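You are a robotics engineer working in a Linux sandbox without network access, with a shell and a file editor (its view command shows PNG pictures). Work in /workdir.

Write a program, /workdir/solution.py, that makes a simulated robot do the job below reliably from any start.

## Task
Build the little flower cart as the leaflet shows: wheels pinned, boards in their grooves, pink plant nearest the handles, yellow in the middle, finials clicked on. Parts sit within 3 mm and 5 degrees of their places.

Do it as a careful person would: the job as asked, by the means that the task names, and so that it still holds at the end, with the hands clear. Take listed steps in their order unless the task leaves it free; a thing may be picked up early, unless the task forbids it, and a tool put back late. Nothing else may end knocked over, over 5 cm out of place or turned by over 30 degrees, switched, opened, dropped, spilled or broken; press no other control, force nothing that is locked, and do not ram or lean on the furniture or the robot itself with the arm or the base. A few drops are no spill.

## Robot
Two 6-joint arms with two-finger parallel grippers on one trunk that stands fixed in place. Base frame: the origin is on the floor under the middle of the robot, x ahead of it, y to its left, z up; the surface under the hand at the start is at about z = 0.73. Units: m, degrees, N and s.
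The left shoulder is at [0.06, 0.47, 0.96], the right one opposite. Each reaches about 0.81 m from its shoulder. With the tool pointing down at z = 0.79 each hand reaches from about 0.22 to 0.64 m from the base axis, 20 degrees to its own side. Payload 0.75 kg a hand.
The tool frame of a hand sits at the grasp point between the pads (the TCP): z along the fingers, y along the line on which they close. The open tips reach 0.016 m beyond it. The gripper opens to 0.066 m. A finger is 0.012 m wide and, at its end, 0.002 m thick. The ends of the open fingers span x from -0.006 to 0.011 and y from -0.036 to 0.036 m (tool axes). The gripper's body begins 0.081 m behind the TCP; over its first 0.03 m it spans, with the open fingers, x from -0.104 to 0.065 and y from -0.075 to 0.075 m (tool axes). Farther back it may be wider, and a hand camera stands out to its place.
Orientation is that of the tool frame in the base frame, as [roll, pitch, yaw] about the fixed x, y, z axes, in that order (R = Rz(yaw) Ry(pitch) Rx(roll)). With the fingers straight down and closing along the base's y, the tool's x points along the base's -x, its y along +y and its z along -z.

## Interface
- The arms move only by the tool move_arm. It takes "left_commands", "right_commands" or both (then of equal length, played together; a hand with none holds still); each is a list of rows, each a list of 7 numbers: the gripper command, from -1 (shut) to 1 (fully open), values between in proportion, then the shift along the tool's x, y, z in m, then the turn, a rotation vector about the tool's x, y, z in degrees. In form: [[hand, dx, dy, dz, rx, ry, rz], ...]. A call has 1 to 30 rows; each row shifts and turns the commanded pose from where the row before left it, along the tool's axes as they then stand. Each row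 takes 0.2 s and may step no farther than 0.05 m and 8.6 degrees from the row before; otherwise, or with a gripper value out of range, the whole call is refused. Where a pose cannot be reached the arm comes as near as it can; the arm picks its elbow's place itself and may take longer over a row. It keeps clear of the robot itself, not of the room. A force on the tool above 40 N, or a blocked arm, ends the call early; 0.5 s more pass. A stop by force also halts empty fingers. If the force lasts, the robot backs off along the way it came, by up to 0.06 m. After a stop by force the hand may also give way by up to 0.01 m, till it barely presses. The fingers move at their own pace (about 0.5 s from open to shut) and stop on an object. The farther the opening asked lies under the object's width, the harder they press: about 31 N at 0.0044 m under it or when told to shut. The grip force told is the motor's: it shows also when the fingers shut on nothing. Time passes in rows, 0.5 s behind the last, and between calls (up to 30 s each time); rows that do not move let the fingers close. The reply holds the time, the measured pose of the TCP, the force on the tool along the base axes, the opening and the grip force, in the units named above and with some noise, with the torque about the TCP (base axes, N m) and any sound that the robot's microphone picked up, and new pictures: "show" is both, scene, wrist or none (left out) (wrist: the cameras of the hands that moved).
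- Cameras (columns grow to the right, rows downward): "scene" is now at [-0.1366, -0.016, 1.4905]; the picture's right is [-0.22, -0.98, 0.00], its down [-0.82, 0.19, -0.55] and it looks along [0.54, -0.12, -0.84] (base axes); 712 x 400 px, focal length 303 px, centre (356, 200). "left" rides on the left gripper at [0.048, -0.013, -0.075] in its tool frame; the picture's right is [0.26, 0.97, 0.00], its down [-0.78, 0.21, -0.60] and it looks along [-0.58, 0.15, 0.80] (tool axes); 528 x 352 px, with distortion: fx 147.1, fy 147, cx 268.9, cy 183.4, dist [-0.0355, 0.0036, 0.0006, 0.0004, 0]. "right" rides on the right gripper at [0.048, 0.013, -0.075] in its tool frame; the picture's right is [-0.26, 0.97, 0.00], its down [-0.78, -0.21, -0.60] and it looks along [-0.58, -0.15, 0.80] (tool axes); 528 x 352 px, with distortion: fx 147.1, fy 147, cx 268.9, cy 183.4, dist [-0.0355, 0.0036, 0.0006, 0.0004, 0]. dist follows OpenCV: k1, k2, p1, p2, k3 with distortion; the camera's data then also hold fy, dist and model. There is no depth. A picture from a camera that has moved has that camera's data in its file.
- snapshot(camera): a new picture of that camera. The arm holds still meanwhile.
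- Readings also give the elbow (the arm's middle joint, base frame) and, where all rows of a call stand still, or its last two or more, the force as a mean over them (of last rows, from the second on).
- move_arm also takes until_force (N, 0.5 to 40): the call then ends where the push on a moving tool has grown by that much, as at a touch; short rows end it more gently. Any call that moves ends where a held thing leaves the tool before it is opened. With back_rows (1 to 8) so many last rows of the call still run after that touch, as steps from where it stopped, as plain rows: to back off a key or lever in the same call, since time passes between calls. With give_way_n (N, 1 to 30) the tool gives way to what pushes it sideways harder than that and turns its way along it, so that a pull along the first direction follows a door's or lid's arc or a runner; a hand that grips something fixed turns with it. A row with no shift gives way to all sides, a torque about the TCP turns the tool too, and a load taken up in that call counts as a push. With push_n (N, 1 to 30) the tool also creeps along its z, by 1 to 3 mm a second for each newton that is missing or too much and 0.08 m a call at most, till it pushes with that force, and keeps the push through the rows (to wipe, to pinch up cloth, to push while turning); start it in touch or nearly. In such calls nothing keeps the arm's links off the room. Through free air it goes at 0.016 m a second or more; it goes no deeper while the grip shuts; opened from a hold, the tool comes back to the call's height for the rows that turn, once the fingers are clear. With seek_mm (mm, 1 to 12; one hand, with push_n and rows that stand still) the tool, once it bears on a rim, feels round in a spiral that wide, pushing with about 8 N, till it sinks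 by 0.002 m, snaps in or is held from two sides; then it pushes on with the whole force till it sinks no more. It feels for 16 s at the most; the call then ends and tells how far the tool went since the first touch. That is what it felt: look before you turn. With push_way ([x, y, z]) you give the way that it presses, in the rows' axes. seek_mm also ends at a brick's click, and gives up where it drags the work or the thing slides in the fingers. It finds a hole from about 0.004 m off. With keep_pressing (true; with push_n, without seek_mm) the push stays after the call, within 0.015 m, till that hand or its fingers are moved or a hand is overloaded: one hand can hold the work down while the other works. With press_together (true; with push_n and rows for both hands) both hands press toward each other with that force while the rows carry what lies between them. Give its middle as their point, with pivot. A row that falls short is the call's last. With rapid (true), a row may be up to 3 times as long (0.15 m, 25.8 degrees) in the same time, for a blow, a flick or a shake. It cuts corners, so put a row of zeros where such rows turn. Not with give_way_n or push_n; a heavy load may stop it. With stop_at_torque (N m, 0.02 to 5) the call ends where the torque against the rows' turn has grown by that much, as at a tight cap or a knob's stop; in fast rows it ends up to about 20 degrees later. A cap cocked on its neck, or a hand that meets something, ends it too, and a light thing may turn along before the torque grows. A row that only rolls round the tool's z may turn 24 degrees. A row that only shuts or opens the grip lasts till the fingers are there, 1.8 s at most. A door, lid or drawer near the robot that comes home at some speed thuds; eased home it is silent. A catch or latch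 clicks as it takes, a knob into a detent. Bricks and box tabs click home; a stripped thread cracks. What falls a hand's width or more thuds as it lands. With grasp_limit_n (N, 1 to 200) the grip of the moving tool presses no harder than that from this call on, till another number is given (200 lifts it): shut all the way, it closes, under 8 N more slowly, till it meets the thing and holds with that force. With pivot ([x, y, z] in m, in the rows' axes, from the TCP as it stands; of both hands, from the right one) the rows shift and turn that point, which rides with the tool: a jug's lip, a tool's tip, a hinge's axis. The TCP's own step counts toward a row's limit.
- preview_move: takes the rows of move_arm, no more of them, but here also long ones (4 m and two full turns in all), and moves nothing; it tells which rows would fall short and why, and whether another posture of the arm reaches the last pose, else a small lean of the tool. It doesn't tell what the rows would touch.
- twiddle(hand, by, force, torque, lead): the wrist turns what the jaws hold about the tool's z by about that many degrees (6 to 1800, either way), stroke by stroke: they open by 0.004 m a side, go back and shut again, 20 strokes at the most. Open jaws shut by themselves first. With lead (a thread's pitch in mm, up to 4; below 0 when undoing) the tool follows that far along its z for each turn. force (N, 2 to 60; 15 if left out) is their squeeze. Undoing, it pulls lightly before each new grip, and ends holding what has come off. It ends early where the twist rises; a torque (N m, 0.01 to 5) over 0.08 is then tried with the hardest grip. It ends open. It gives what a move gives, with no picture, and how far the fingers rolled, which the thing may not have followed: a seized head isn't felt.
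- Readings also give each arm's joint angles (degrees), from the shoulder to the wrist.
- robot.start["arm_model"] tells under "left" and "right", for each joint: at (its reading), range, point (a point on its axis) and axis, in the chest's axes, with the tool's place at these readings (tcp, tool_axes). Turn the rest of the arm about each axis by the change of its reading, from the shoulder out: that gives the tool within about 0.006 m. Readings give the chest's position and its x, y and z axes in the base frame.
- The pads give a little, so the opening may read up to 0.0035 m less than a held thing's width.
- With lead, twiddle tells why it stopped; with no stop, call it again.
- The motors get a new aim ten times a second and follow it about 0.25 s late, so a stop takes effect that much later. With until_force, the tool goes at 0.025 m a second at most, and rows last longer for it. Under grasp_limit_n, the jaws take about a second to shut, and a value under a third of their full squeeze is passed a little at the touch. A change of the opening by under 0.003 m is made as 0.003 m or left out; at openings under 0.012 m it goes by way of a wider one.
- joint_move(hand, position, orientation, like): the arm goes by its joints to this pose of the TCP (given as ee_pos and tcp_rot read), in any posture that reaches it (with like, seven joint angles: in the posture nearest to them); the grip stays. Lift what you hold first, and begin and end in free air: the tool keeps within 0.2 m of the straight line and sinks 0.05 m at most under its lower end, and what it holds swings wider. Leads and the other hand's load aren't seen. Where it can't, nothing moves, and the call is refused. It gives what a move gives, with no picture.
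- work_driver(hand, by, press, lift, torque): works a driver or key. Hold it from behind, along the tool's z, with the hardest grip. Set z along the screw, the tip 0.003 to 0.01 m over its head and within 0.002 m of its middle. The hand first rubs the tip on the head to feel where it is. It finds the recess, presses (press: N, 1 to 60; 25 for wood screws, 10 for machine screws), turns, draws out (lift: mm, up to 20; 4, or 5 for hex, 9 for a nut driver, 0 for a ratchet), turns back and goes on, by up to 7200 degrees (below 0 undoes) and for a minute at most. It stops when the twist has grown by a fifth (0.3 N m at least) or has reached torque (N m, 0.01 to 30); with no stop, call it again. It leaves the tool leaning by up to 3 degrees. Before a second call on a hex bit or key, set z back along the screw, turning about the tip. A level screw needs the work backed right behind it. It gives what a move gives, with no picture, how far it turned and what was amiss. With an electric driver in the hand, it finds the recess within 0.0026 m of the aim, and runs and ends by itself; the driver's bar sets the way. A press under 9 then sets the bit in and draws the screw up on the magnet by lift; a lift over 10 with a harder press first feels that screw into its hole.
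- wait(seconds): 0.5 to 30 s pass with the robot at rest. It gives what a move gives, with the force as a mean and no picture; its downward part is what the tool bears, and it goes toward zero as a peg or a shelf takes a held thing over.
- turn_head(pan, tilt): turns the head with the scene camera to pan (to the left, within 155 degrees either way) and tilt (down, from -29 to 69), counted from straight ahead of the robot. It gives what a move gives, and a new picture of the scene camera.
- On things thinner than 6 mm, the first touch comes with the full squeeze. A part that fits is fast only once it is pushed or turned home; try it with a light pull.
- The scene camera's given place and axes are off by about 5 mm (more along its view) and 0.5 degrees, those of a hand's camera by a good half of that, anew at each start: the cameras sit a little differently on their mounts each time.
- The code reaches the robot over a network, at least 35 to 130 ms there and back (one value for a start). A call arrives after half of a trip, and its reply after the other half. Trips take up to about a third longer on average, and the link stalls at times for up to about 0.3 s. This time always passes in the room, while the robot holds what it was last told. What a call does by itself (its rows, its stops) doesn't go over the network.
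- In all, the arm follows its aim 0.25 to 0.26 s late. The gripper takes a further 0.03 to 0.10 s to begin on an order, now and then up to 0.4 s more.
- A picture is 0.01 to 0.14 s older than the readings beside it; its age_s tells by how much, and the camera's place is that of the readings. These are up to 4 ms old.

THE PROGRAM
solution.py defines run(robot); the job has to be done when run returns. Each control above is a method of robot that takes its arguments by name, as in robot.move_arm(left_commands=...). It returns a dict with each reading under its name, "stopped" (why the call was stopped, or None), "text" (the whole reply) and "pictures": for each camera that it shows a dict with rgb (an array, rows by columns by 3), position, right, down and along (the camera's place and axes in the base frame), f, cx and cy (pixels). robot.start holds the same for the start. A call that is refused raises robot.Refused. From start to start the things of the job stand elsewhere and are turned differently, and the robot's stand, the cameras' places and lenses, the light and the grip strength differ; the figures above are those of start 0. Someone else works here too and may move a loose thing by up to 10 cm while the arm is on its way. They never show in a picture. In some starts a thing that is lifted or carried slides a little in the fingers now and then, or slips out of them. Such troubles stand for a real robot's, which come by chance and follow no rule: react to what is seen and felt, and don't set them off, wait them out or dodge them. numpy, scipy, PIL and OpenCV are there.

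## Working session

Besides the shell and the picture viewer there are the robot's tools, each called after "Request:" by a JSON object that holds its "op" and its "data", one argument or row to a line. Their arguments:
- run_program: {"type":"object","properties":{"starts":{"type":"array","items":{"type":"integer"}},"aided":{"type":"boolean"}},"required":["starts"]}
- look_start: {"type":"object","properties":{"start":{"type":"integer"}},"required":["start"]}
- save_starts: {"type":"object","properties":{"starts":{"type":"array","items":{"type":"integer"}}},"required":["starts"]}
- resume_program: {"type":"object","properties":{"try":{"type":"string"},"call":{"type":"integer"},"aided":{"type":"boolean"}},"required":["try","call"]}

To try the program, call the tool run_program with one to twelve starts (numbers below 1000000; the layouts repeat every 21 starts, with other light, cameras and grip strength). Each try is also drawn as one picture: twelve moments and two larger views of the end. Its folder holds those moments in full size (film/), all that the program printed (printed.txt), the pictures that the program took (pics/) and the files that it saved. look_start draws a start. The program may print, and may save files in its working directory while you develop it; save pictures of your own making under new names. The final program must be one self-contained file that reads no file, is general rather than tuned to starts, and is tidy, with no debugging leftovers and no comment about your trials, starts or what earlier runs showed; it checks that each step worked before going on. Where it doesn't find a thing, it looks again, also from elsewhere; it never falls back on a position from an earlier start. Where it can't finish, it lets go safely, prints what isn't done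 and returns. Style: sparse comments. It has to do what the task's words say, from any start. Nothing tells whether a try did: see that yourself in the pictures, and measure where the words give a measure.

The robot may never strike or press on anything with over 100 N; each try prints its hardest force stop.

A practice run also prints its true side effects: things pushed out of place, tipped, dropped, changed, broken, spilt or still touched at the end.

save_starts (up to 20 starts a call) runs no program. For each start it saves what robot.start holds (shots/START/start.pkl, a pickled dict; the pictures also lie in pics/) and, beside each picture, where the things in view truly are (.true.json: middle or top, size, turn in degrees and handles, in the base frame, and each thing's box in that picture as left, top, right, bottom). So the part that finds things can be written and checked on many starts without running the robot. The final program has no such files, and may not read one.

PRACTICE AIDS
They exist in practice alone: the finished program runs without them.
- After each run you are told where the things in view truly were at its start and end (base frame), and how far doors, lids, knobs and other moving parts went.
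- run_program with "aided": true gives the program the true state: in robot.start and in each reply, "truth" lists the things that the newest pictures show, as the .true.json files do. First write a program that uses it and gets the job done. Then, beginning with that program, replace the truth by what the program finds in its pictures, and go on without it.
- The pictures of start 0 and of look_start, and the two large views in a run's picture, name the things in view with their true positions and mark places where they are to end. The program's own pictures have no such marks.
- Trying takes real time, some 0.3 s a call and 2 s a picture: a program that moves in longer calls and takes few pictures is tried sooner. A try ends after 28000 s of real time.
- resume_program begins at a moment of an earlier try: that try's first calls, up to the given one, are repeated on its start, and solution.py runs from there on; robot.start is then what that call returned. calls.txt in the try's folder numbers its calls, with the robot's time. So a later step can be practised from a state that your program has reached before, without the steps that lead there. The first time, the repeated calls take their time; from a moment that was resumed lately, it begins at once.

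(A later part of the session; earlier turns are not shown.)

```bash
cd /workdir && cat dev/50_arm.py dev/40_world.py dev/30_shapes.py
```

```text
# ---------------------------------------------------------------- the arms

UPPER, FORE, HAND, KINK = np.hypot(0.3, 0.06), 0.3, 0.1997, np.arctan2(0.06, 0.3) / DEG
LOWEST, HIGHEST = np.array([[-150, -90, 27, -120, 14, -168], [150, 66.5, 165, 120, 118, 168]])
LEVER = np.array([9, 9, 6, 3.5, 3.5, 1.5]) * MM
SAG = np.array([0, 1.92, 1.5, 7.2, 4.4, 0])
PAD, WIDEST = np.array([3.4, 0, 16]) * MM, 0.066


class Trouble(Exception):
    """A step did not work out; it may be tried anew."""


class Missing(Trouble):
    """A search of the whole table has not turned up a part."""


class Halted(Trouble):
    """The robot ended a move early."""


def chain(shoulder, q):
    """Each joint's axis and place, and the tool's pose."""
    A = rz(q[0])
    elbow = shoulder + A @ ry(q[1] + KINK)[:, 2] * UPPER
    B = A @ ry(q[1] + q[2] - 90)
    wrist = elbow + B[:, 0] * FORE
    C = B @ rx(q[3]) @ ry(q[4])
    axes = np.array([EZ, A[:, 1], A[:, 1], B[:, 0], C[:, 1], C[:, 0]])
    return axes, np.array([shoulder, shoulder, elbow, wrist, wrist, wrist]), pose(wrist + C[:, 0] * HAND, C @ rx(q[5]) @ ry(90))


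def solve(shoulder, T):
    """The joint angles for poses of the tool, with the wrist bent downward; NaN where it is too far."""
    x, y, z, p = np.moveaxis(T[..., :3, :], -1, 0)
    w = p - z * HAND - shoulder
    d = np.linalg.norm(w, axis=-1)
    d = np.where((d > 0.1) & (d < UPPER + FORE), d, np.nan)
    lean = np.arccos(w[..., 2] / d) - np.arccos((UPPER ** 2 + d * d - FORE ** 2) / (2 * UPPER * d))
    bend = np.arccos((d * d - UPPER ** 2 - FORE ** 2) / (2 * UPPER * FORE))
    side = unit(cross(EZ, w))
    ahead = cross(side, EZ) * np.sin(lean + bend)[..., None] + EZ * np.cos(lean + bend)[..., None]
    zs, zu, za, ya, xa = ((a * b).sum(-1) for a, b in ((z, side), (z, cross(ahead, side)), (z, ahead), (y, ahead), (x, ahead)))
    return np.stack([np.arctan2(w[..., 1], w[..., 0]), lean - KINK * DEG, bend + KINK * DEG,
                     np.arctan2(zs, -zu), np.arccos(np.clip(za, -1, 1)), np.arctan2(ya, -xa)], -1) / DEG


def told_pose(reply, side):
    return pose(reply[side + '_ee_pos'], Rotation.from_euler('xyz', reply[side + '_tcp_rot'], degrees=True).as_matrix())


class Servo:
    """How far the joints stay behind their orders, from weight and friction; refined with every free move."""

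    def __init__(self):
        self.k, self.P = np.zeros(13), np.diag([0.05] * 12 + [0.02]) ** 2

    def weigh(self, sigma):
        self.k[12] = self.P[12] = self.P[:, 12] = 0
        self.P[12, 12] = sigma ** 2

    def terms(self, q, way):
        axes, places, T = chain(np.zeros(3), q)
        arm = -cross(axes, places[3] + 0.06 * T[:3, 2] - places)[:, 2]
        upper = 0.55 * np.hypot(*places[2, :2]) * np.sign(q[1] + KINK) * np.eye(6)[1]
        give = way * (0, 1.19, 0, 0, 0, 0) - SAG
        newton = -cross(axes, T[:3, 3] - places)[:, 2] * give / 13
        return give * (arm + upper) + way * (0.15, 0.13, 0.41, 0.14, 0.19, 0.2), np.c_[np.eye(6), np.diag(way), newton]

    def lag(self, q, way):
        usual, H = self.terms(q, way)
        return usual + H @ self.k

    def learn(self, q, way, lag):
        axes, places, T = chain(np.zeros(3), q)
        scatter = np.linalg.solve(np.c_[cross(axes, T[:3, 3] - places), axes].T, np.diag(sigmas(0.35, 0.15))) / DEG
        H, surprise = self.terms(q, way)[1], lag - self.lag(q, way)
        self.P[:6, :6] += np.eye(6) * 0.006 ** 2
        S = H @ self.P @ H.T + scatter @ scatter.T + np.diag(np.where(abs(way) < 1, 1, 0.03) ** 2)
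        K = np.linalg.solve(S, H @ self.P).T
        if surprise @ np.linalg.solve(S, surprise) < 40:
            self.k, self.P = self.k + K @ surprise, self.P - K @ S @ K.T


class Arm:
    """An arm whose true posture is its reading plus estimated offsets."""

    DRIFT = sigmas(1.0, 0.3)

    def __init__(self, world, robot, side):
        self.world, self.robot, self.side = world, robot, side
        s = 1 if side == 'left' else -1
        self.signs = np.array([-s, 1, 1, -s, 1, -s])
        self.shoulder = np.array([0.06, s * 0.47, 0.96])
        self.offsets, self.drift = np.zeros(6), np.zeros(6)
        self.k_offsets, self.k_drift = world.allot(np.array([1.0, 1.0, 1.2, 3, 3, 3]) * DEG), world.allot(self.DRIFT)
        axes = [[s * 0.2566, -0.7755, -0.5769], [0.9665, s * 0.2049, s * 0.1544], [0, -0.5972, 0.8021]]
        self.mount = pose((0.048, -s * 0.013, -0.075), Rotation.from_matrix(axes).as_matrix())
        self.camera = Thing(world, side, None, self, self.mount, sigmas(2.5, 0.4))
        self.palm = Thing(world, 'palm', PALM, self, pose())
        self.fingers = [Thing(world, 'finger', shape, self, pose()) for shape in FINGERS]
        self.load = self.grasp = self.q = self.command = None
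        self.grip, self.view = 1.0, View(robot.start['pictures'][side])
        self.servo, self.way = Servo(), np.zeros(6)
        self.read(robot.start)
        world.arms.append(self)

    def read(self, reply):
        self.reply, self.gap = reply, reply[self.side + '_finger_gap']
        for s, finger in zip((-1, 1), self.fingers):
            finger.T = pose((0, s * self.gap / 2, 0))
        self.stands_at(told_pose(reply, self.side), np.delete(reply[self.side + '_joint angles'], 2) * self.signs)

    def stands_at(self, T, roughly=None):
        q = solve(self.shoulder, T)
        if roughly is not None and not abs(q - roughly).max() < 5:
            q = roughly
        kept = 1 if self.q is None else np.exp(-np.linalg.norm((q - self.q) * LEVER) / 0.4)
        P, k = self.world.P, self.k_drift
        P[k] *= kept
        P[:, k] *= kept
        P[k, k] += np.diag(self.DRIFT ** 2) * (1 - kept ** 2)
        self.q, self.drift, self.known = q, self.drift * kept, None

    def amend(self, d):
        self.offsets = self.offsets + d[self.k_offsets] / DEG
        self.drift, self.known = self.drift + d[self.k_drift], None

    def unsettle(self):
        for k, sigma in ((self.k_offsets, np.array([0.3, 0.3, 0.3, 1, 1, 1]) * DEG), (self.k_drift, self.DRIFT * 1.5)):
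            self.world.P[k, k] += np.diag(sigma ** 2)
        self.camera.loosen(sigmas(0.5, 0.1))

    def posture(self):
        return self.q + self.offsets

    def tool(self, posture):
        return nudged(chain(self.shoulder, posture)[2], self.drift)

    def pose(self):
        if self.known is None:
            self.known = self.tool(self.posture())
        return self.known

    def jacobian(self):
        axes, places, T = chain(self.shoulder, self.posture())
        J = np.zeros((6, World.SIZE))
        J[:, self.k_offsets] = np.c_[cross(axes, T[:3, 3] - places), axes].T
        J[:, self.k_drift] = np.eye(6)
        return J

    def postures(self, tools):
        """The postures for true poses of the tool."""
        T = tools.copy()
        T[..., :3, :3], T[..., :3, 3] = turn(-self.drift[3:]) @ T[..., :3, :3], T[..., :3, 3] - self.drift[:3]
        return solve(self.shoulder, T)

    def reach(self, T):
        q = self.postures(T)
        return q if ((q > LOWEST - 5) & (q < HIGHEST + 3)).all() else None

    def strain(self, tools):
        """How awkward poses of the tool are; infinite if out of reach."""
        q = self.postures(tools)
        over = np.maximum(LOWEST + (10, 10, 16, 50, 22, 25) - q, q - HIGHEST + (10, 10, 10, 50, 15, 25))
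        cost = np.maximum(0, over) ** 2 @ (0.01, 0.01, 0.004, 0.0004, 0.003, 0.002) + (q[..., 5] / 200) ** 2
        return np.where(((q > LOWEST) & (q < HIGHEST)).all(-1), cost + 3 * (1 + tools[..., 2, 2]), np.inf)

    def links(self, posture):
        _, places, _ = chain(self.shoulder, posture)
        return [(LINK, pose(a, frame(b - a))) for a, b in (places[1:3], places[2:4])]

    def bodies(self, T):
        """The hand and the links with the tool at T."""
        posture = self.reach(T)
        return [(t.shape, T @ t.T) for t in (self.palm, *self.fingers)] + ([] if posture is None else self.links(posture))

    def beads(self):
        return hand_beads(self.gap, self.load and (self.load.shape, self.load.T))

    def call(self, control, **arguments):
        try:
            reply = getattr(self.robot, control)(**arguments)
        except self.robot.Refused as refusal:
            self.world.berth = min(self.world.berth + 0.005, 0.04)
            raise Trouble(f'{self.side} arm: {refusal}')
        for arm in self.world.arms:
            arm.read(reply)
        self.world.snaps += 'snap' in reply['text'].partition('heard:')[2].partition('\n')[0]
        if reply['stopped']:
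            self.command = None
            raise Halted(f'{self.side} arm: {reply["stopped"]}')
        return reply

    def rows(self, rows):
        return self.call('move_arm', **{self.side + '_commands': rows})

    def order(self, command):
        T = chain(self.shoulder, command)[2]
        self.call('joint_move', hand=self.side, position=T[:3, 3].tolist(), like=np.insert(command * self.signs, 2, 0).tolist(),
                  orientation=Rotation.from_matrix(T[:3, :3]).as_euler('xyz', degrees=True).tolist())
        self.command = command

    def relax(self):
        """Orders the arm to where it is, so that it neither presses nor creeps."""
        self.way = np.zeros(6)
        self.order(self.q + self.servo.lag(self.q, self.way))

    def step(self, posture, free=True):
        """A short move to a true posture. Friction is taken up first in the joints that turn back."""
        target = posture - self.offsets
        way = np.clip((target - self.q) * LEVER / 0.0003, -1, 1)
        if (abs(way - self.way) * (0, 1, 0.5, 0, 0, 0)).max() > 0.8:
            self.order(self.q + self.servo.lag(self.q, way * (0, 0.75, 0.5, 0, 0, 0)))
        self.way = way
        self.order(target + self.servo.lag(target, way))
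        if free:
            self.servo.learn(target, way, self.command - self.q)

    def follow(self, postures):
        """A long move through true postures, one a row."""
        if self.command is None:
            self.command = self.q
            self.relax()
        targets, rows = np.array(postures) - self.offsets, []
        ways = np.clip(np.diff([self.q, *targets], axis=0) * LEVER / 0.0003, -1, 1)
        A = chain(self.shoulder, self.command)[2]
        for target, way in zip([self.q, *targets[:-1]], [ways[0], *ways[:-1]]):
            d = offset(A, chain(self.shoulder, target + self.servo.lag(target, way))[2])
            n = int(max(np.linalg.norm(d[:3]) / 0.048, np.linalg.norm(d[3:]) / DEG / 8.3)) + 1
            steps = [inv(nudged(A, d * i / n)) @ nudged(A, d * (i + 1) / n) for i in range(n)]
            rows += [[self.grip, *step[:3, 3].tolist(), *(rotvec(step) / DEG).tolist()] for step in steps]
            A, self.way = nudged(A, d), way
        for i in range(0, len(rows), 30):
            self.rows(rows[i:i + 30])
        self.step(postures[-1])

    def glide(self, T, stride=0.012, free=True):
        """Goes straight to a true pose of the tool, in steps."""
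        A = self.pose()
        d = offset(A, T)
        n = int(max(np.linalg.norm(d[:3]), 0.15 * np.linalg.norm(d[3:])) / stride) + 1
        postures = [self.reach(nudged(A, d * (i + 1) / n)) for i in range(n)]
        if any(q is None for q in postures):
            raise Trouble(f'the {self.side} arm cannot reach so far')
        for q in postures:
            self.step(q, free)

    def press(self, posture, newtons):
        """Bears straight down on what the fingers touch in this posture."""
        axes, places, T = chain(self.shoulder, posture)
        target, give = posture - self.offsets, -cross(axes, T[:3, 3] - places)[:, 2] * SAG / 13 * newtons
        self.way = np.clip(give * LEVER / 0.0003, -1, 1)
        self.order(target + self.servo.lag(target, self.way) + give)

    def miss(self, T, points):
        """How far points on the tool are from where they would be at the pose T."""
        return put(T, points) - put(self.pose(), points)

    def check_hold(self):
        if self.gap < min(self.grasp.width - 0.005, self.grasp.width / 2) or self.gap < self.grasp.width - 0.008:
            part, self.load = self.load, None
            part.lose()
            part.dropped = True
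            self.servo.weigh(0.02)
            raise Trouble(f'the {part.name} slipped out')

    def jaws(self, gap):
        self.grip = float(np.clip(2 * gap / WIDEST - 1, -1, 1))
        self.rows([[self.grip, 0, 0, 0, 0, 0, 0]])

    def open_wide(self):
        if self.grip < 1 and not self.load:
            self.jaws(WIDEST)


# ---------------------------------------------------------------- what is known of the places (a Kalman filter)

def sigmas(mm, deg):
    """Six standard deviations from one or three for the shift and one or three for the turn."""
    return np.r_[np.broadcast_to(mm, 3) * MM, np.broadcast_to(deg, 3) * DEG]


def carried(A, B):
    """How a nudge of pose A shows in a pose B that rides on it."""
    M = np.eye(6)
    M[:3, 3:] = -skew(B[:3, 3] - A[:3, 3])
    return M


def both(R):
    return np.kron(np.eye(2), R[:3, :3])


class World:
    SIZE = 6 * 40

    def __init__(self):
        self.P, self.used, self.things, self.arms = np.zeros((self.SIZE, self.SIZE)), 0, [], []
        self.strangers, self.snaps, self.berth = [], 0, 0.015

    def allot(self, sigma):
        k = slice(self.used, self.used + 6)
        self.used += 6
        self.reset(k, np.diag(sigma ** 2))
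        return k

    def reset(self, k, spread):
        self.P[k], self.P[:, k] = 0, 0
        self.P[k, k] = spread

    def correct(self, J, noise, y, after):
        """Takes in that J @ state, blurred by noise, turned out as y with covariance `after`."""
        S = J @ self.P @ J.T + noise + 1e-12 * np.eye(len(y))
        K = np.linalg.solve(S, J @ self.P).T
        self.P -= K @ (S - after) @ K.T
        self.P = (self.P + self.P.T) / 2
        for node in self.arms + self.things:
            node.amend(K @ y)

    def solids(self):
        return [t for t in self.things if t.shape and t.found()]

    def bodies(self, without=()):
        return [(t.shape, t.pose()) for t in self.solids() if t not in without] + self.links()

    def links(self, without=None):
        return [body for arm in self.arms if arm is not without for body in arm.links(arm.posture())]


class Thing:
    """Something whose pose T on its parent (or in the room) is estimated; T is None while it is not found."""

    def __init__(self, world, name, shape=None, parent=None, T=None, sigma=np.zeros(6)):
        self.world, self.name, self.shape, self.parent, self.T = world, name, shape, parent, T
        self.k, self.gain = world.allot(sigma), 1.0
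        world.things.append(self)

    def pose(self):
        return self.parent.pose() @ self.T if self.parent else self.T

    def found(self):
        return self.T is not None and (not isinstance(self.parent, Thing) or self.parent.found())

    def jacobian(self):
        J, A = np.zeros((6, World.SIZE)), np.eye(4)
        if self.parent:
            A = self.parent.pose()
            J = carried(A, A @ self.T) @ self.parent.jacobian()
        J[:, self.k] += both(A)
        return J

    def amend(self, d):
        if self.T is not None:
            self.T = nudged(self.T, d[self.k])

    def set(self, parent, T, sigma, about=None):
        self.parent, self.T = parent, T
        self.world.reset(self.k, 0)
        self.loosen(sigma, about)

    def loosen(self, sigma, about=None):
        """Adds doubt, in the parent's axes; the turns are about its own origin or another point."""
        M = np.eye(6) if about is None else carried(pose(about), self.T)
        self.world.P[self.k, self.k] += M @ np.diag(sigma ** 2) @ M.T

    def pass_to(self, parent):
        """Changes the parent, keeping the pose and what is known about it."""
        T, J = self.pose(), self.jacobian()
        if parent:
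            A = parent.pose()
            T, J = inv(A) @ T, both(A).T @ (J - carried(A, T) @ parent.jacobian())
        F = np.eye(World.SIZE)
        F[self.k] = J
        self.parent, self.T, self.world.P = parent, T, F @ self.world.P @ F.T

    def rides_on(self, other):
        return self is other or self.parent is other or isinstance(self.parent, Thing) and self.parent.rides_on(other)

    def doubt(self, other):
        """Covariance of this pose as seen from another thing, in the room's axes."""
        J = self.jacobian() - carried(other.pose(), self.pose()) @ other.jacobian()
        return J @ self.world.P @ J.T


# ---------------------------------------------------------------- the kit and the robot as solids

def chassis():
    """Origin on the table under the deck's middle; the handles point along -x."""
    seats = [Cone(WOOD, (x, 0, 56), (x, 0, 64), 18.1) for x in (-53, 0, 53)]
    pin_holes = [Cone(DARK, (40, y, 30), (40, y, 48), 2.5, edges=False) for y in (-80.8, 80.8)]
    solids = [box(WHITE, (-119, 119), (-50, 50), (48, 56)), box(WOOD, (-81, 81), (-32, 32), (56, 64), cuts=seats),
              box(WHITE, (87, 93), (-38.5, 38.5), (56, 94)), box(WHITE, (31, 49), (-49.8, 49.8), (30, 48)),
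              Cone(WOOD, (40, -89, 39), (40, 89, 39), 6, cuts=pin_holes)]
    marks, a = [], np.arange(12) * np.pi / 6
    for s in (-1, 1):
        solids += [box(WHITE, (s * 100, s * 118), (-11, 11), (56, 80), cuts=[
                       Cone(DARK, (s * 109, 0, 56), (s * 109, 0, 78.7), 5.4),
                       Cone(WHITE, (s * 109, 0, 78.7), (s * 109, 0, 80), 5.4, 6.7, edges=False)]),
                   Cone(WOOD, (-119, s * 38, 52), (-160, s * 38, 58.5), 4),
                   box(WHITE, (-106, -94), (s * 30, s * 42), (0, 48)),
                   box(WHITE, (34, 46), (s * 28, s * 34), (0, 30), edges=False),
                   Cone(WOOD, (40, s * 89, 39), (40, s * 92, 39), 6, 3.8)]
        marks.append(np.c_[40 + 2.5 * np.cos(a), s * 80.8 + 2.5 * np.sin(a), 39 + np.sqrt(36 - (2.5 * np.cos(a)) ** 2)])
        for t in (-1, 1):
            solids.append(box(WHITE, (s * 82, s * 98), (t * 34, t * 50), (56, 90), cuts=[
                box(DARK, (s * 82, s * 86.6), (t * 38.6, t * 45.4), (56, 90)),
                box(DARK, (s * 86.6, s * 93.4), (t * 34, t * 38.6), (56, 90))]))
    return Shape(solids, marks)


def wheel():
    bore = [Cone(DARK, (0, 0, -11), (0, 0, 11), 6.4, edges=False)]
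    bore += [Cone(DARK, (0, 0, s * 9.6), (0, 0, s * 11), 6.4, 7.8, edges=False) for s in (-1, 1)]
    rim = Cone(RED, (0, 0, -4), (0, 0, 4), 36.6, cuts=[Cone(RED, (0, 0, -4), (0, 0, 4), 29)])
    return Shape([rim] + lathe(RED, [(-11, 10), (0, 12.6), (11, 10)], cuts=bore))


def board(half):
    return Shape([box(SAGE, (-half, half), (-3, 3), (-19, 19)),
                  box(WHITE, (7.5 - half, half - 7.5), (-3.1, 3.1), (-2.3, 2.3))])


def plant(colour):
    soil = [Cone(DARK, (0, 0, 40), (0, 0, 43.5), 20.5)]
    return Shape([*lathe(CLAY, [(0, 16.3), (32, 21.2)]), Cone(CLAY, (0, 0, 32), (0, 0, 43.5), 23, cuts=soil),
                  *lathe(DARK, [(40, 12), (55, 17)], edges=False),
                  *lathe(colour, [(55, 20.5), (63, 18.5), (71, 7)], edges=False)])


def canopy():
    solids = [box(WHITE, (-121, 121), (-9, 9), (33, 49),
                  cuts=[Cone(DARK, (x, 0, 33), (x, 0, 49), 3.6) for x in (-109, 109)])]
    for s, k in itertools.product((-1, 1), range(11)):
        colour, xs = (GREEN, WHITE)[k % 2], (22 * k - 121, 22 * k - 99)
        slope = pose((0, 0, 41.3 * MM), rz(90 - 90 * s) @ rx(-25.5))
        solids += [box(colour, xs, (9, 61), (-2, 0), T=slope), box(colour, xs, (s * 53, s * 55), (0, 15), edges=False)]
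    return Shape(solids)


def finger(s):
    """In the tool's axes, with the jaws shut."""
    sections = [(16, -1.65, 8.45, -0.1, 1.74), (-36, -20.7, 18.6, 5.24, 24.8), (-44, -23, 26, 6, 25.5),
                (-58, -25, 28, 7, 27), (-81, -23, 22, 8, 27)]
    sections = [(z, x0, x1, s * y0, s * y1) for z, x0, x1, y0, y1 in sections]
    return Shape([Block(BLACK, a, b, edges=a[0] > 0) for a, b in zip(sections, sections[1:])])


CHASSIS, WHEEL, CANOPY = chassis(), wheel(), canopy()
SIDE_BOARD, TAIL_BOARD = board(86), board(38)
PLANTS = {'pink': plant(PINK), 'yellow': plant(YELLOW), 'purple': plant(PURPLE)}
PIN = Shape([Cone(BRASS, (0, 0, -18.5), (0, 0, -15), 0.6, 2, edges=False), *lathe(BRASS, [(-15, 2), (0, 2), (0, 5.7), (14.8, 5.7), (16.5, 4.1)])])
POLE = Shape(lathe(WOOD, [(0, 5), (130, 5), (130, 3.2), (150.5, 3.2), (154, 1.6)]))
FINIAL = Shape([Ball(RED, (0, 0, 3), 9.2), Cone(RED, (0, 0, -12), (0, 0, -2), 6.8)])
BOARD_RACK = Shape([box(WOOD, (-97.5, 97.5), (-65, 65), (0, 18), cuts=[
    box(DARK, (-half, half), (y - 3.5, y + 3.5), (6, 18)) for y, half in ((-50, 87), (0, 87), (50, 39))])])
WHEEL_RACK = Shape([box(WOOD, (-90, 90), (-50, 50), (0, 27), cuts=[hole for y in (-30, 30) for hole in (
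    box(DARK, (-75, -15), (y - 4.5, y + 4.5), (6, 27)), Cone(DARK, (15, y, 6), (15, y, 27), 2.8), Cone(DARK, (65, y, 6), (65, y, 27), 5.6))])])
LEAFLET = Shape([box(WHITE, (0, 3), (-210, 210), (0, 297), T=pose(R=ry(26)))])
FINGERS = finger(-1), finger(1)
PALM_BOXES = [((-24, 28), (-75, 75), (-103, -81)), ((-104, -24), (-28, 28), (-138, -96)), ((28, 65), (-32, 32), (-110, -72))]
PALM = Shape([*(box(BLACK, *sides, edges=False) for sides in PALM_BOXES), box(BLACK, (15, 28), (-70, 70), (-81, -73), edges=False),
              Cone(BLACK, (0, 0, -103), (0, 0, -225), 42, edges=False)])
LINK = Shape([Cone(BLACK, (0, 0, -30), (0, 0, 330), 42, edges=False)])
BEYOND = Shape([box(UNKNOWN, (200, 900), (s * 520, s * 900), (730, 850)) for s in (-1, 1.25)])
PLINTH = Shape([box(BLACK, (-300, 183), (-650, 650), (0, 96), edges=False)])
```

```bash
cd /workdir && cat dev/wrap.py dev/small.py dev/build.py dev/ed.py; cat dev/off.py
```

```text
# ======================================================================== development only
import pickle, time, os, sys, traceback, glob
from PIL import Image
import warnings; warnings.simplefilter('ignore')
class Spy:
    Refused = Exception
    def __init__(s, robot, n=0): s.robot, s.n, s.start, s.t, s.Refused, s.truth = robot, n, robot.start, 0, robot.Refused, {}
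    def __getattr__(s, name):
        if name.startswith('__'): raise AttributeError(name)
        def call(**k):
            r = getattr(s.robot, name)(**k); s.n += 1; s.t = r.get('time', s.t)
            if name == 'snapshot' and r.get('truth'): spot(r['truth'])
            if r.get('stopped'): note('STOP', r['stopped'])
            snd = [l for l in r.get('text', '').split('\n') if 'sound' in l.lower() or 'heard' in l.lower() or 'microphone' in l.lower()]
            if snd: note('SOUND', snd)
            return r
        return call
    def __getstate__(s): return {'n': s.n}
TRUTH = []; KNOWN = {}; JOB = [None]
def spot(truth):
    TRUTH.append((SPY.n, truth))
    for t in truth:
        if 'centre' not in t: continue
        c = np.array(t['centre']); old = KNOWN.setdefault(t['name'], [])
        if any(np.linalg.norm(c - o) < 0.006 for o in old): continue
        held = JOB[0] and any(a.load and np.linalg.norm(a.load.middle() - c) < 0.03 for a in JOB[0].arms)
        placed = JOB[0] and any(p.found() and np.linalg.norm(p.middle() - c) < 0.015 for p in JOB[0].parts + JOB[0].racks)
        if old and not held and not placed: note('TRUTH', t['name'], mm(c), t.get('yaw'))
        old.append(c)
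SPY = None; T0 = time.process_time()
def note(*a): print('#%d %.0fs' % (SPY.n, SPY.t), *a, file=LOGF, flush=True)
def show(T): return '[%.1f %.1f %.1f | %.1f %.1f %.1f]' % (*T[:3, 3] * 1000, *Rotation.from_matrix(T[:3, :3]).as_euler('xyz', degrees=True))
def mm(v): return np.array2string(np.asarray(v) * 1000, precision=1, suppress_small=True, separator=',').replace(' ', '').replace('\n', '')
def traced(cls, name, after):
    f = getattr(cls, name)
    @functools.wraps(f)
    def g(self, *a, **k):
        r = f(self, *a, **k); after(r, self, *a, **k); return r
    setattr(cls, name, g)
def before(cls, name, pre):
    f = getattr(cls, name)
    @functools.wraps(f)
    def g(self, *a, **k):
        pre(self, *a, **k); return f(self, *a, **k)
    setattr(cls, name, g)
CUR = {'sight': None}
def flush():
    s = CUR['sight']; CUR['sight'] = None
    if s is None: return
    print('  @%d %s:' % (s.n, s.camera.name), ' '.join(s.lines), file=LOGF, flush=True)
    sc = 2; im = cv2.resize(s.view.rgb.clip(0, 255).astype(np.uint8), None, fx=sc, fy=sc, interpolation=cv2.INTER_CUBIC)
    for uv, nn, res in s.Es:
        for k, (p, n) in enumerate(zip(uv, nn)):
            t = np.array([n[1], -n[0]]) * 0.5; a = ((p + 0.5 - t) * sc - 0.5) * 16; b = ((p + 0.5 + t) * sc - 0.5) * 16
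            col = (0, 255, 255) if res is None else ((0, 255, 0) if abs(res[k]) < 0.5 else (255, 255, 0) if abs(res[k]) < 1.0 else (255, 0, 255))
            cv2.line(im, tuple(int(x) for x in a), tuple(int(x) for x in b), col, 1, cv2.LINE_AA, 4)
    Image.fromarray(im[::-1, ::-1] if s.camera.name != 'scene' else im).save('o%04d.jpg' % s.n, quality=88)
def new_sight(r, self, arm=None):
    flush(); r.n, r.lines, r.Es = SPY.n, [], []; CUR['sight'] = r
    if SAVE_STATES: pickle.dump(pack(self), open('s%04d.pkl' % SPY.n, 'wb'))
FITS = []
traced(Fit, 'run', lambda r, f, *a: FITS.append(f))
before(Sight, 'fit', lambda s, *a, **k: FITS.clear())
def on_fit(found, s, *things, doubting=()):
    if not FITS or not hasattr(s, 'lines'): return
    f = FITS[-1]
    if len(FITS) > 1:
        took = f.good.any() and f.match > FITS[0].match + 0.05 + 2 / FITS[0].seen and f.score > 1.15 * FITS[0].score + 2
        s.lines.append('{%s %.2f>%.2f}' % ('BOLD' if took else 'no', FITS[0].match, f.match)); f = f if took else FITS[0]
    if things[0].name == 'finger': s.lines.append('f%.2f' % f.match)
    else:
        for k, t in enumerate(things):
            s.lines.append('%s%s %.2f/%.0f~%.1f' % ('' if f.good[k] else '!', t.name.replace(' rack', 'R').split()[0][:6], f.matches[k], f.edges.seen[k], 1000 * np.linalg.norm(f.y[6 * k + 6:6 * k + 9] - (carried(f.cam, f.bodies[f.wanted[k]][1]) @ f.y[:6])[:3])))
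        s.lines.append(';')
    if f.seen > 2:
        uv = f.pixels(f.y)[0]
        for k in range(len(things)):
            m = f.edges.owner == k; s.Es.append((uv[m], f.edges.normal[m], np.where(f.like > 0.04, f.miss, 9)[m] if f.good[k] else None))
traced(Eyes, 'sight', new_sight); traced(Sight, 'fit', on_fit)
traced(Sight, 'presence', lambda r, s, t: s.lines.append('(%s %.2f)' % (t.name.split()[0][:6], r)) if hasattr(s, 'lines') else 0)
before(Job, 'recover', lambda s: (flush(), note('RECOVER', LASTT[0])))
LASTT = ['']
def _t(s, m): Exception.__init__(s, m); LASTT[0] = m
Trouble.__init__ = _t
traced(Eyes, 'find', lambda r, s, part, *a, **k: note('find', part.name, r and show(part.pose())))
before(Job, 'grip', lambda s, m: (flush(), note('TAKE', m.part.name, m.arm.side, 'cost %.1f g%d skew %d' % (m.cost, m.g, m.grasp.skew), show(m.part.pose()), 'tilt %.0f %.0f' % tuple(angle(x.tools[m.g, t][:3, 2], -EZ) for x, t in zip((m.source, m.target), m.picks)))))
traced(Arm, 'jaws', lambda r, a, gap, **k: note('gap %.1f' % (a.gap * 1000)) if gap == 0 else 0)
traced(Arm, 'glide', lambda r, a, T, *x, **k: note('glide', a.side[0], 'miss', mm(a.miss(T, PAD)), 'F', np.round(a.reply[a.side + '_ft_force']).astype(int).tolist()) if VERBOSE else 0)
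traced(Fitting, 'measure', lambda r, s, t=False: (flush(), note('touch' if t else 'measure', mm(s.shifts - s.out * s.slot.depth), 'doubt %.2f' % (s.doubt() * 1000) if not t else '')))
traced(Fitting, 'release', lambda r, s: (flush(), note('RELEASED', s.slot.name, mm(s.shifts), show(s.part.T))))
traced(Fitting, 'watch', lambda r, s: note('watch', len(s.cameras), '%.0f' % (1000 * np.linalg.norm(s.cameras[-1].camera.pose()[:3, 3] - s.part.middle()))))
traced(Arm, 'press', lambda r, a, q, n: note('press', a.side[0], n, mm(a.miss(a.tool(q), PAD)), a.reply[a.side + '_ft_force'], mm(a.gap)))
before(Part, 'level', lambda s: note('tipped', show(s.T)) if angle(s.T[:3, 2], EZ) > 0.7 else 0)
class Pack(pickle.Pickler):
    def persistent_id(s, o): return NAMES.get(id(o))
class Unpack(pickle.Unpickler):
    def persistent_load(s, k): return SHARED[k] if k != 'robot' else SPY
SHARED = {k: v for k, v in list(globals().items()) if isinstance(v, (Shape, type)) and getattr(v, '__module__', __name__) == Shape.__module__}
SHARED.update({'F%d' % i: v for i, v in enumerate(FINGERS)}); SHARED.update({'P' + k: v for k, v in PLANTS.items()}); SHARED.update({'K' + k: v for k, v in KINDS.items()})
SHARED.update({'G%s%d' % (k, i): g for k, v in KINDS.items() for i, g in enumerate(v.grasps)})
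NAMES = {id(v): k for k, v in SHARED.items()}
def pack(job):
    import io
    def enc(o):
        if id(o) in NAMES: return ('@', NAMES[id(o)])
        if o is SPY: return ('@', 'robot')
        if isinstance(o, View): return ('@', 'view', o.f, o.c, o.dist, o.size)
        if isinstance(o, Kind): return ('@', 'none')
        if isinstance(o, Shape): return ('@', 'box', o.low / MM, o.high / MM)
        if type(o).__name__ in SHARED and not isinstance(o, type):
            if id(o) not in objs:
                objs[id(o)] = None; objs[id(o)] = (type(o).__name__, {k: enc(v) for k, v in vars(o).items() if k not in ('reply',)})
            return ('@', 'obj', id(o))
        if isinstance(o, list): return [enc(x) for x in o]
        if isinstance(o, dict): return {k: enc(v) for k, v in o.items()}
        return o
    objs = {}; root = enc(job); return root, objs
def unpack(data):
    SHARED.setdefault("Gmissing", None)
    root, objs = data; made = {k: object.__new__(SHARED[v[0]]) for k, v in objs.items()}
    def dec(o):
        if isinstance(o, tuple) and len(o) > 1 and isinstance(o[0], str) and o[0] == '@':
            if o[1] == 'obj': return made[o[2]]
            if o[1] == 'box': return Shape([box(UNKNOWN, *zip(o[2], o[3]))])
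            if o[1] == 'view': v = object.__new__(View); v.f, v.c, v.dist, v.size = o[2:]; return v
            return SPY if o[1] == 'robot' else None if o[1] == 'none' else SHARED.get(o[1])
        if isinstance(o, list): return [dec(x) for x in o]
        if isinstance(o, dict): return {k: dec(v) for k, v in o.items()}
        return o
    for k, v in objs.items(): made[k].__dict__.update(dec(v[1]))
    for o in made.values():
        if type(o).__name__ == 'Part' and o.kind is None: o.kind = KINDS[o.name]
    return dec(root)
def upgrade(job):
    new = leaflet_steps()
    for a, b in zip(new, job.slots): a.part, a.fast = b.part, b.fast
    for p in job.parts + job.racks: p.__dict__.setdefault('last_seen', None); p.__dict__.setdefault('dropped', False)
    job.slots = new; d = job.__dict__; d.setdefault('checked', False); d['tugged'] = d['tugged'] if np.ndim(d.get('tugged')) else np.zeros(3); job.world.__dict__.setdefault('berth', 0.015); job.world.__dict__.setdefault('strangers', []); d.setdefault('surveyed', job.cart.found())
    d.setdefault('station', job.cart.pose() if job.cart.found() and job.cart.T[0, 3] < 0.39 else None)
class Enough(BaseException): pass
def step_index(job):
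    words, action = next(job.undone(), ('', None))
    if action is None: return 19
    if isinstance(action, functools.partial): return 2 + job.slots.index(action.args[0])
    return {'survey': 0, 'bring_cart': 1, 'click_finials': 17, 'put_rack_back': 18, 'check': 18}[action.__name__]
DONE = set()
def on_step(job, *a):
    i = step_index(job); flush()
    if i not in DONE:
        DONE.add(i); note('STEP', i, 'cpu %.0f' % (time.process_time() - T0))
        try:
            if SAVE_CK: b = pickle.dumps((SPY.n, i, pack(job))); open('ck%02d.pkl' % i, 'wb').write(b)
        except Exception as e: note('CKFAIL', repr(e))
    if i > LAST: raise Enough()
SAVE_CK = True
for name in ('survey', 'bring_cart', 'fill', 'click_finials', 'put_rack_back', 'check'): before(Job, name, on_step)
traced(Eyes, 'sits', lambda r, s, p, *a: (flush(), note('SITS', p.name, r)))
real_run = run
def run(robot):
    global SPY, LOGF, Job
    LOGF = open('log.txt', 'w'); SPY = Spy(robot, RESUME[0] if RESUME else 0)
    if RESUME:
        job = unpack(RESUME[2]); upgrade(job)
        if HOOK: HOOK(job)
    else: job = Job(SPY)
    JOB[0] = job; Job = lambda robot: job
    try:
        real_run(SPY); flush(); note('END', step_index(job), [(s.name[:4], mm(offset(s.T, inv(job.cart.pose()) @ s.part.pose())[:3])) for s in job.slots if s.filled() and job.cart.found()])
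    except Enough: print('ended at step', step_index(job))
    except Exception:
        flush(); note(traceback.format_exc()); print('failed', traceback.format_exc()[-200:])
    pickle.dump(TRUTH, open('truth.pkl', 'wb'))
exec(open('/workdir/dev/off.py').read()); import io
def cases(names=('finial','linch pin'),scene=False):
    out=[]
    for d in sorted(glob.glob('/workdir/runs/03[0-9]_start*')+glob.glob('/workdir/runs/029_start*')+glob.glob('/workdir/runs/04[0-9]_start*')):
        if '033' in d or not os.path.exists(d+'/truth.pkl') or not os.path.exists(d+'/ck00.pkl'): continue
        L=open(d+'/log.txt').read().split('\n'); TR=dict(pickle.load(open(d+'/truth.pkl','rb'))); step=0; last=None
        cam={int(m[1]):m[2] for l in L for m in [re.match(r'  @(\d+) (\w+):',l)] if m}
        for l in L:
            m=re.match(r'#(\d+) \S+ STEP (\d+)',l)
            if m: step=int(m[2])
            m=re.match(r'#(\d+) \S+ find (finial|linch pin) \[(\S+) (\S+) (\S+)',l)
            if m and m[2] in names and step>0 and (cam.get(int(m[1]))=='scene')==scene and int(m[1]) in cam:
                n=int(m[1]); p=np.array([float(m[3]),float(m[4])])/1000
                c=[t for k in sorted(TR) if k<=n for t in TR[k] if m[2] in t['name'] and np.linalg.norm(np.array(t['centre'][:2])-p)<0.02]
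                if c and c[-1]['centre'][2]<0.75 and (last is None or np.linalg.norm(last-p)>0.002): out.append((os.path.basename(d),n,step,m[2],c[-1]['centre'],c[-1]['yaw']))
                last=p
    return out
def setup(case):
    run,n,step,name,c,yaw=case
    global LOGF
    job=checkpoint(run,step); LOGF=io.StringIO()
    ps=[p for p in job.parts if p.name==name and not p.rides_on(job.cart) and not p.held()]
    part=min(ps,key=lambda p: np.linalg.norm(p.middle()-c) if p.found() else 0.05); part.lose()
    for a in job.arms:
        if a.load: a.load.lose(); a.load=None
        a.stands_at(pose(a.shoulder*(1,1.17,1)+(0.24,0,0.09),ry(180)))
    return job,part,look_at(job,run,n)
def judge(case,part):
    run,n,step,name,c,yaw=case
    if not part.found(): return 'none',99
    up=abs(part.T[2,2])>0.7; tup=c[2]>0.7405
    if up!=tup: return 'REST',90
    if up: return 'ok',0
    e=abs(wrap(heading(part.T[:3,2])-yaw-180)) if name=='finial' else abs(abs(wrap(heading(part.T[:3,2])-yaw))-90)
    return ('ok' if e<15 else 'YAW'),e
if __name__=='__main__':
    C=cases(); k=int(sys.argv[1]); res=[]
    for i,case in list(enumerate(C))[k::2]:
        job,part,s=setup(case); t=time.time(); s.lines=[]
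        job.find(part,s,np.array(case[4])); r=judge(case,part); res.append(r)
        if r[0]!='ok' or r[1]>8: print(i,case[0],case[1],case[3],case[4],r[0],'%.0f'%r[1],part.inspected,' '.join(s.lines),'%.1fs'%(time.time()-t),flush=True)
    print(len(res),collections.Counter(r[0] for r in res),'median',np.median([r[1] for r in res]))
"""build.py [final] [last=N] [resume=RUN:STEP] [verbose=1] [hook=file] [states=1]"""
import sys,glob,pickle,base64,zlib
o=dict(a.split('=') if '=' in a else (a,1) for a in sys.argv[1:])
src=''.join(open(f).read() for f in sorted(glob.glob('/workdir/dev/[0-9][0-9]_*.py')))
if 'final' not in o:
    src+=open('/workdir/dev/wrap.py').read()+'\nLAST=%s; VERBOSE=%s; SAVE_STATES=%s; RESUME=HOOK=None\n'%(o.get('last',99),o.get('verbose',0),o.get('states',0))
    if 'resume' in o:
        r,s=o['resume'].split(':'); f=glob.glob(f'/workdir/runs/{r}*/ck{int(s):02d}.pkl')[0]; b=open(f,'rb').read()
        print(f,'call',pickle.loads(b)[0]); src+='import base64,zlib\nRESUME=pickle.loads(zlib.decompress(base64.b64decode(%r)))\n'%base64.b64encode(zlib.compress(b))
    if 'hook' in o: src+=open(o['hook']).read()
compile(src,'solution.py','exec'); open('/workdir/solution.py','w').write(src)
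def sub(f,a,b,n=1):
    f=f if '/' in f else __import__('glob').glob(f'/workdir/dev/{f}*.py')[0]
    s=open(f).read(); assert a in s,(f,a); assert n==0 or s.count(a)==1,(f,a,s.count(a)); open(f,'w').write(s.replace(a,b))
def cut(f,a,b,new):
    """replace from the start of a up to (not including) b"""
    f=f if '/' in f else __import__('glob').glob(f'/workdir/dev/{f}*.py')[0]
    s=open(f).read(); assert s.count(a)==1,(f,a,s.count(a)); i=s.index(a); j=s.index(b,i+1) if b else len(s); open(f,'w').write(s[:i]+new+s[j:])
"""offline dry run: perfect servo, perfect vision"""
exec(open('/workdir/dev/lib.py').read())
exec(open('/workdir/dev/wrap.py').read())
LAST=99; VERBOSE=0; SAVE_STATES=0; RESUME=HOOK=None; SAVE_CK=False; LOGF=sys.stdout
class Fake:
    Refused=Exception
    def __init__(s,n):
        s.start=pickle.load(open(f'/workdir/shots/{n}/start.pkl','rb')); s.r={k:v for k,v in s.start.items() if k!='pictures'}; s.r['stopped']=None; s.job=None; s.r['text']=''
    def set(s,side,T):
        a=[x for x in s.job.arms if x.side==side][0]; q=solve(a.shoulder,T)
        s.r[side+'_ee_pos']=T[:3,3]; s.r[side+'_tcp_rot']=Rotation.from_matrix(T[:3,:3]).as_euler('xyz',degrees=True); s.r[side+'_joint angles']=np.insert(q*a.signs,2,0)
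    def sync(s,job):
        s.job=job
        for a in job.arms: s.set(a.side,chain(a.shoulder,a.q)[2]); s.r[a.side+'_finger_gap']=a.gap; a.reply=s.r
    def out(s,dt): s.r['time']+=dt; return dict(s.r)
    def joint_move(s,hand,position,orientation,like):
        s.set(hand,pose(position,Rotation.from_euler('xyz',orientation,degrees=True).as_matrix())); return s.out(0.9)
    def move_arm(s,**k):
        for side in ('left','right'):
            rows=k.get(side+'_commands'); T=told_pose(s.r,side)
            if rows is None: continue
            for r in rows: T=T@pose(r[1:4],turn(np.array(r[4:])*DEG))
            s.set(side,T); g=(rows[-1][0]+1)*0.033
            s.r[side+'_finger_gap']=g if g>0 else s.width; n=len(rows)
        return s.out(0.7+0.2*n)
    def wait(s,seconds): return s.out(seconds)
    def turn_head(s,**k): return s.out(1)
    def snapshot(s,camera): return {'pictures':s.start['pictures']}
def dry():
    before(Job,'tug',lambda s,p,g: note('TUG',p.name,mm((g-p.T)[:2,3])))
    Servo.lag=lambda s,q,w: np.zeros(6); Servo.learn=lambda *a: None
    def fit(s,*things,doubting=()):
        f=s.trace(*things); found=[t for t,n in zip(things,f.edges.seen) if n>5]
        if found: s.world.correct(f.J,f.noise,f.y,f.foreseen())
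        s.found+=found; return found
    Sight.fit=fit; Sight.presence=lambda s,t: 0.6
    def find(s,part,sight,near=None): part.inspected=True; return True
    Eyes.find=find; Eyes.glance=lambda s: None; Eyes.overview=lambda s: s.park_both()
    def click(s): s.slots[-1].fast=s.slots[-2].fast=True
    f=Job.click_finials
    def cf(s):
        try: f(s)
        except Trouble as e:
            if 'clicked' not in str(e): raise
        click(s)
    cf.__name__='click_finials'; Job.click_finials=cf
    before(Job,'grip',lambda s,m: setattr(SPY.robot,'width',m.grasp.width))
    global flush
    def flush():
        s=CUR['sight']; CUR['sight']=None
        if s is not None and VERBOSE: print('  @%d %s:'%(s.n,s.camera.name),' '.join(s.lines))
def checkpoint(run,step):
    global SPY
    SPY=Spy(Fake(0)); job=unpack(pickle.load(open(glob.glob(f'/workdir/runs/{run}*/ck{step:02d}.pkl')[0],'rb'))[2]); upgrade(job); SPY.robot.sync(job); return job
import re,ast
def layout(s):
    L=[]
    for f in glob.glob(f'/workdir/shots/{s}/pics/*.true.json')+glob.glob(f'/workdir/shots/{s}/*.true.json'):
        d=json.load(open(f)); L+=d if isinstance(d,list) else d.get('things',[])
    if s<10:
        for x in pickle.load(open(f'/workdir/runs/011_start{s}/log.pkl','rb')):
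            for r in x:
                if isinstance(r,dict) and r.get('truth'): L+=r['truth']
    U=[]
    for t in L:
        if 'centre' in t and not any(u['name']==t['name'] and np.linalg.norm(np.subtract(u['centre'],t['centre']))<0.02 for u in U): U.append(t)
    return U
def from_truth(s):
    global SPY
    SPY=Spy(Fake(s)); job=Job(SPY); SPY.robot.sync(job); L=layout(s); get=lambda n:[t for t in L if t['name']==n]
    flat=lambda t:pose((*t['centre'][:2],TABLE),rz(t['yaw'])); sg=sigmas((1,1,0.1),(0.05,0.05,0.3)); miss=[]
    job.canopy.set(None,flat(get('striped canopy')[0]),sg); job.cart.set(None,flat(get('cart chassis')[0])@pose((0.02,0,0)),sg)
    for p,c in zip(job.parts[2:5],PLANTS): p.set(None,flat(get(c+' potted plant')[0]),sg)
    F=get('ball finial')
    for p,t in zip(job.parts[5:7],F+[dict(centre=[0.6,0.5-0.1*i,0.739],yaw=50) for i in range(2)]): p.set(None,pose(t['centre'],rz(t['yaw']+180)@ry(81)),sg)
    W=get('wheel rack'); B=get('board rack'); wh=get('cart wheel'); po=get('canopy pole'); sb=get('side board'); tb=get('tail board')
    if W: T=flat(W[0])
    elif len(wh)==2: T=pose((*np.mean([t['centre'][:2] for t in wh],0),TABLE),rz(wh[0]['yaw']))@pose((0.045,0,0))
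    elif len(po)==2: T=pose((*np.mean([t['centre'][:2] for t in po],0),TABLE),rz(po[0]['yaw']))@pose((-0.065,0,0))
    else: T=pose((0.58,-0.27,TABLE),rz(-88)); miss.append('W')
    job.racks[0].set(None,T,sg)
    if B: T=flat(B[0])
    elif tb: T=flat(tb[0])@pose((0,-0.05,0))
    elif len(sb)==2: T=pose((*np.mean([t['centre'][:2] for t in sb],0),TABLE),rz(sb[0]['yaw']))@pose((0,0.025,0))
    else: T=pose((0.47,0.31,TABLE),rz(-88)); miss.append('B')
    job.racks[1].set(None,T,sg)
    lying=[t for t in get('linch pin') if t['centre'][2]<0.745]; pins=[p for p in job.parts if p.name=='linch pin']
    for p,t in zip(pins,lying): p.set(None,pose(t['centre'],rz(t['yaw'])@ry(90))@pose((0,0,0.0015)),sg)
    for p in job.parts+job.racks: p.inspected=True
    job.surveyed=True; job.world.strangers=[Shape([box(UNKNOWN,(527,600),np.array((-480,-424))+100*(s==5),(730,800))])]
    for a in job.arms:
        a.stands_at(pose(a.shoulder*(1,1.17,1)+(0.24,0,0.09),ry(180)))
        job.world.reset(a.k_offsets,np.eye(6)*(0.15*DEG)**2); job.world.reset(a.camera.k,np.diag(sigmas(0.4,0.15)**2))
    SPY.robot.sync(job); job.info='W %s lying %d finials %d %s'%(show(job.racks[0].T),len(lying),len(F),miss); return job
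def picture(run,n):
    """the picture behind overlay number n"""
    d=(glob.glob(f'/workdir/runs/{run}')+glob.glob(f'/workdir/runs/{run}*'))[0]
    os_=sorted(int(f[-8:-4]) for f in glob.glob(d+'/o*.jpg')); ps=sorted(glob.glob(d+'/pics/*.png'),key=lambda f:int(os.path.basename(f).split('_')[0]))
    calls=[l.split() for l in open(d+'/calls.txt')]; snaps=[int(c[0]) for c in calls if c[-1]=='snapshot']
    k=len(snaps)-snaps.index(n); return load(ps[-k])
def sight_at(job,run,n,gap=None):
    v=picture(run,n); name=v.path.split('_')[-1][:-4]
    if name=='scene': s=Sight(job.world,job.head,v)
    else:
        a=job.arms[name=='right']; a.stands_at(v.told@inv(a.mount))
        if gap is not None:
            a.gap=gap
            for sg,f in zip((-1,1),a.fingers): f.T=pose((0,sg*gap/2,0))
        s=Sight(job.world,a.camera,v)
    s.lines=[]; s.Es=[]; s.n=n; return s

def look_at(job,run,n,*parts,gap=0.066):
    s=sight_at(job,run,n,gap); job.sight=lambda arm=None: s; SPY.n=n; CUR['sight']=s
    if s.camera is not job.head: job.look(s.camera.parent,*parts)
    return s
```

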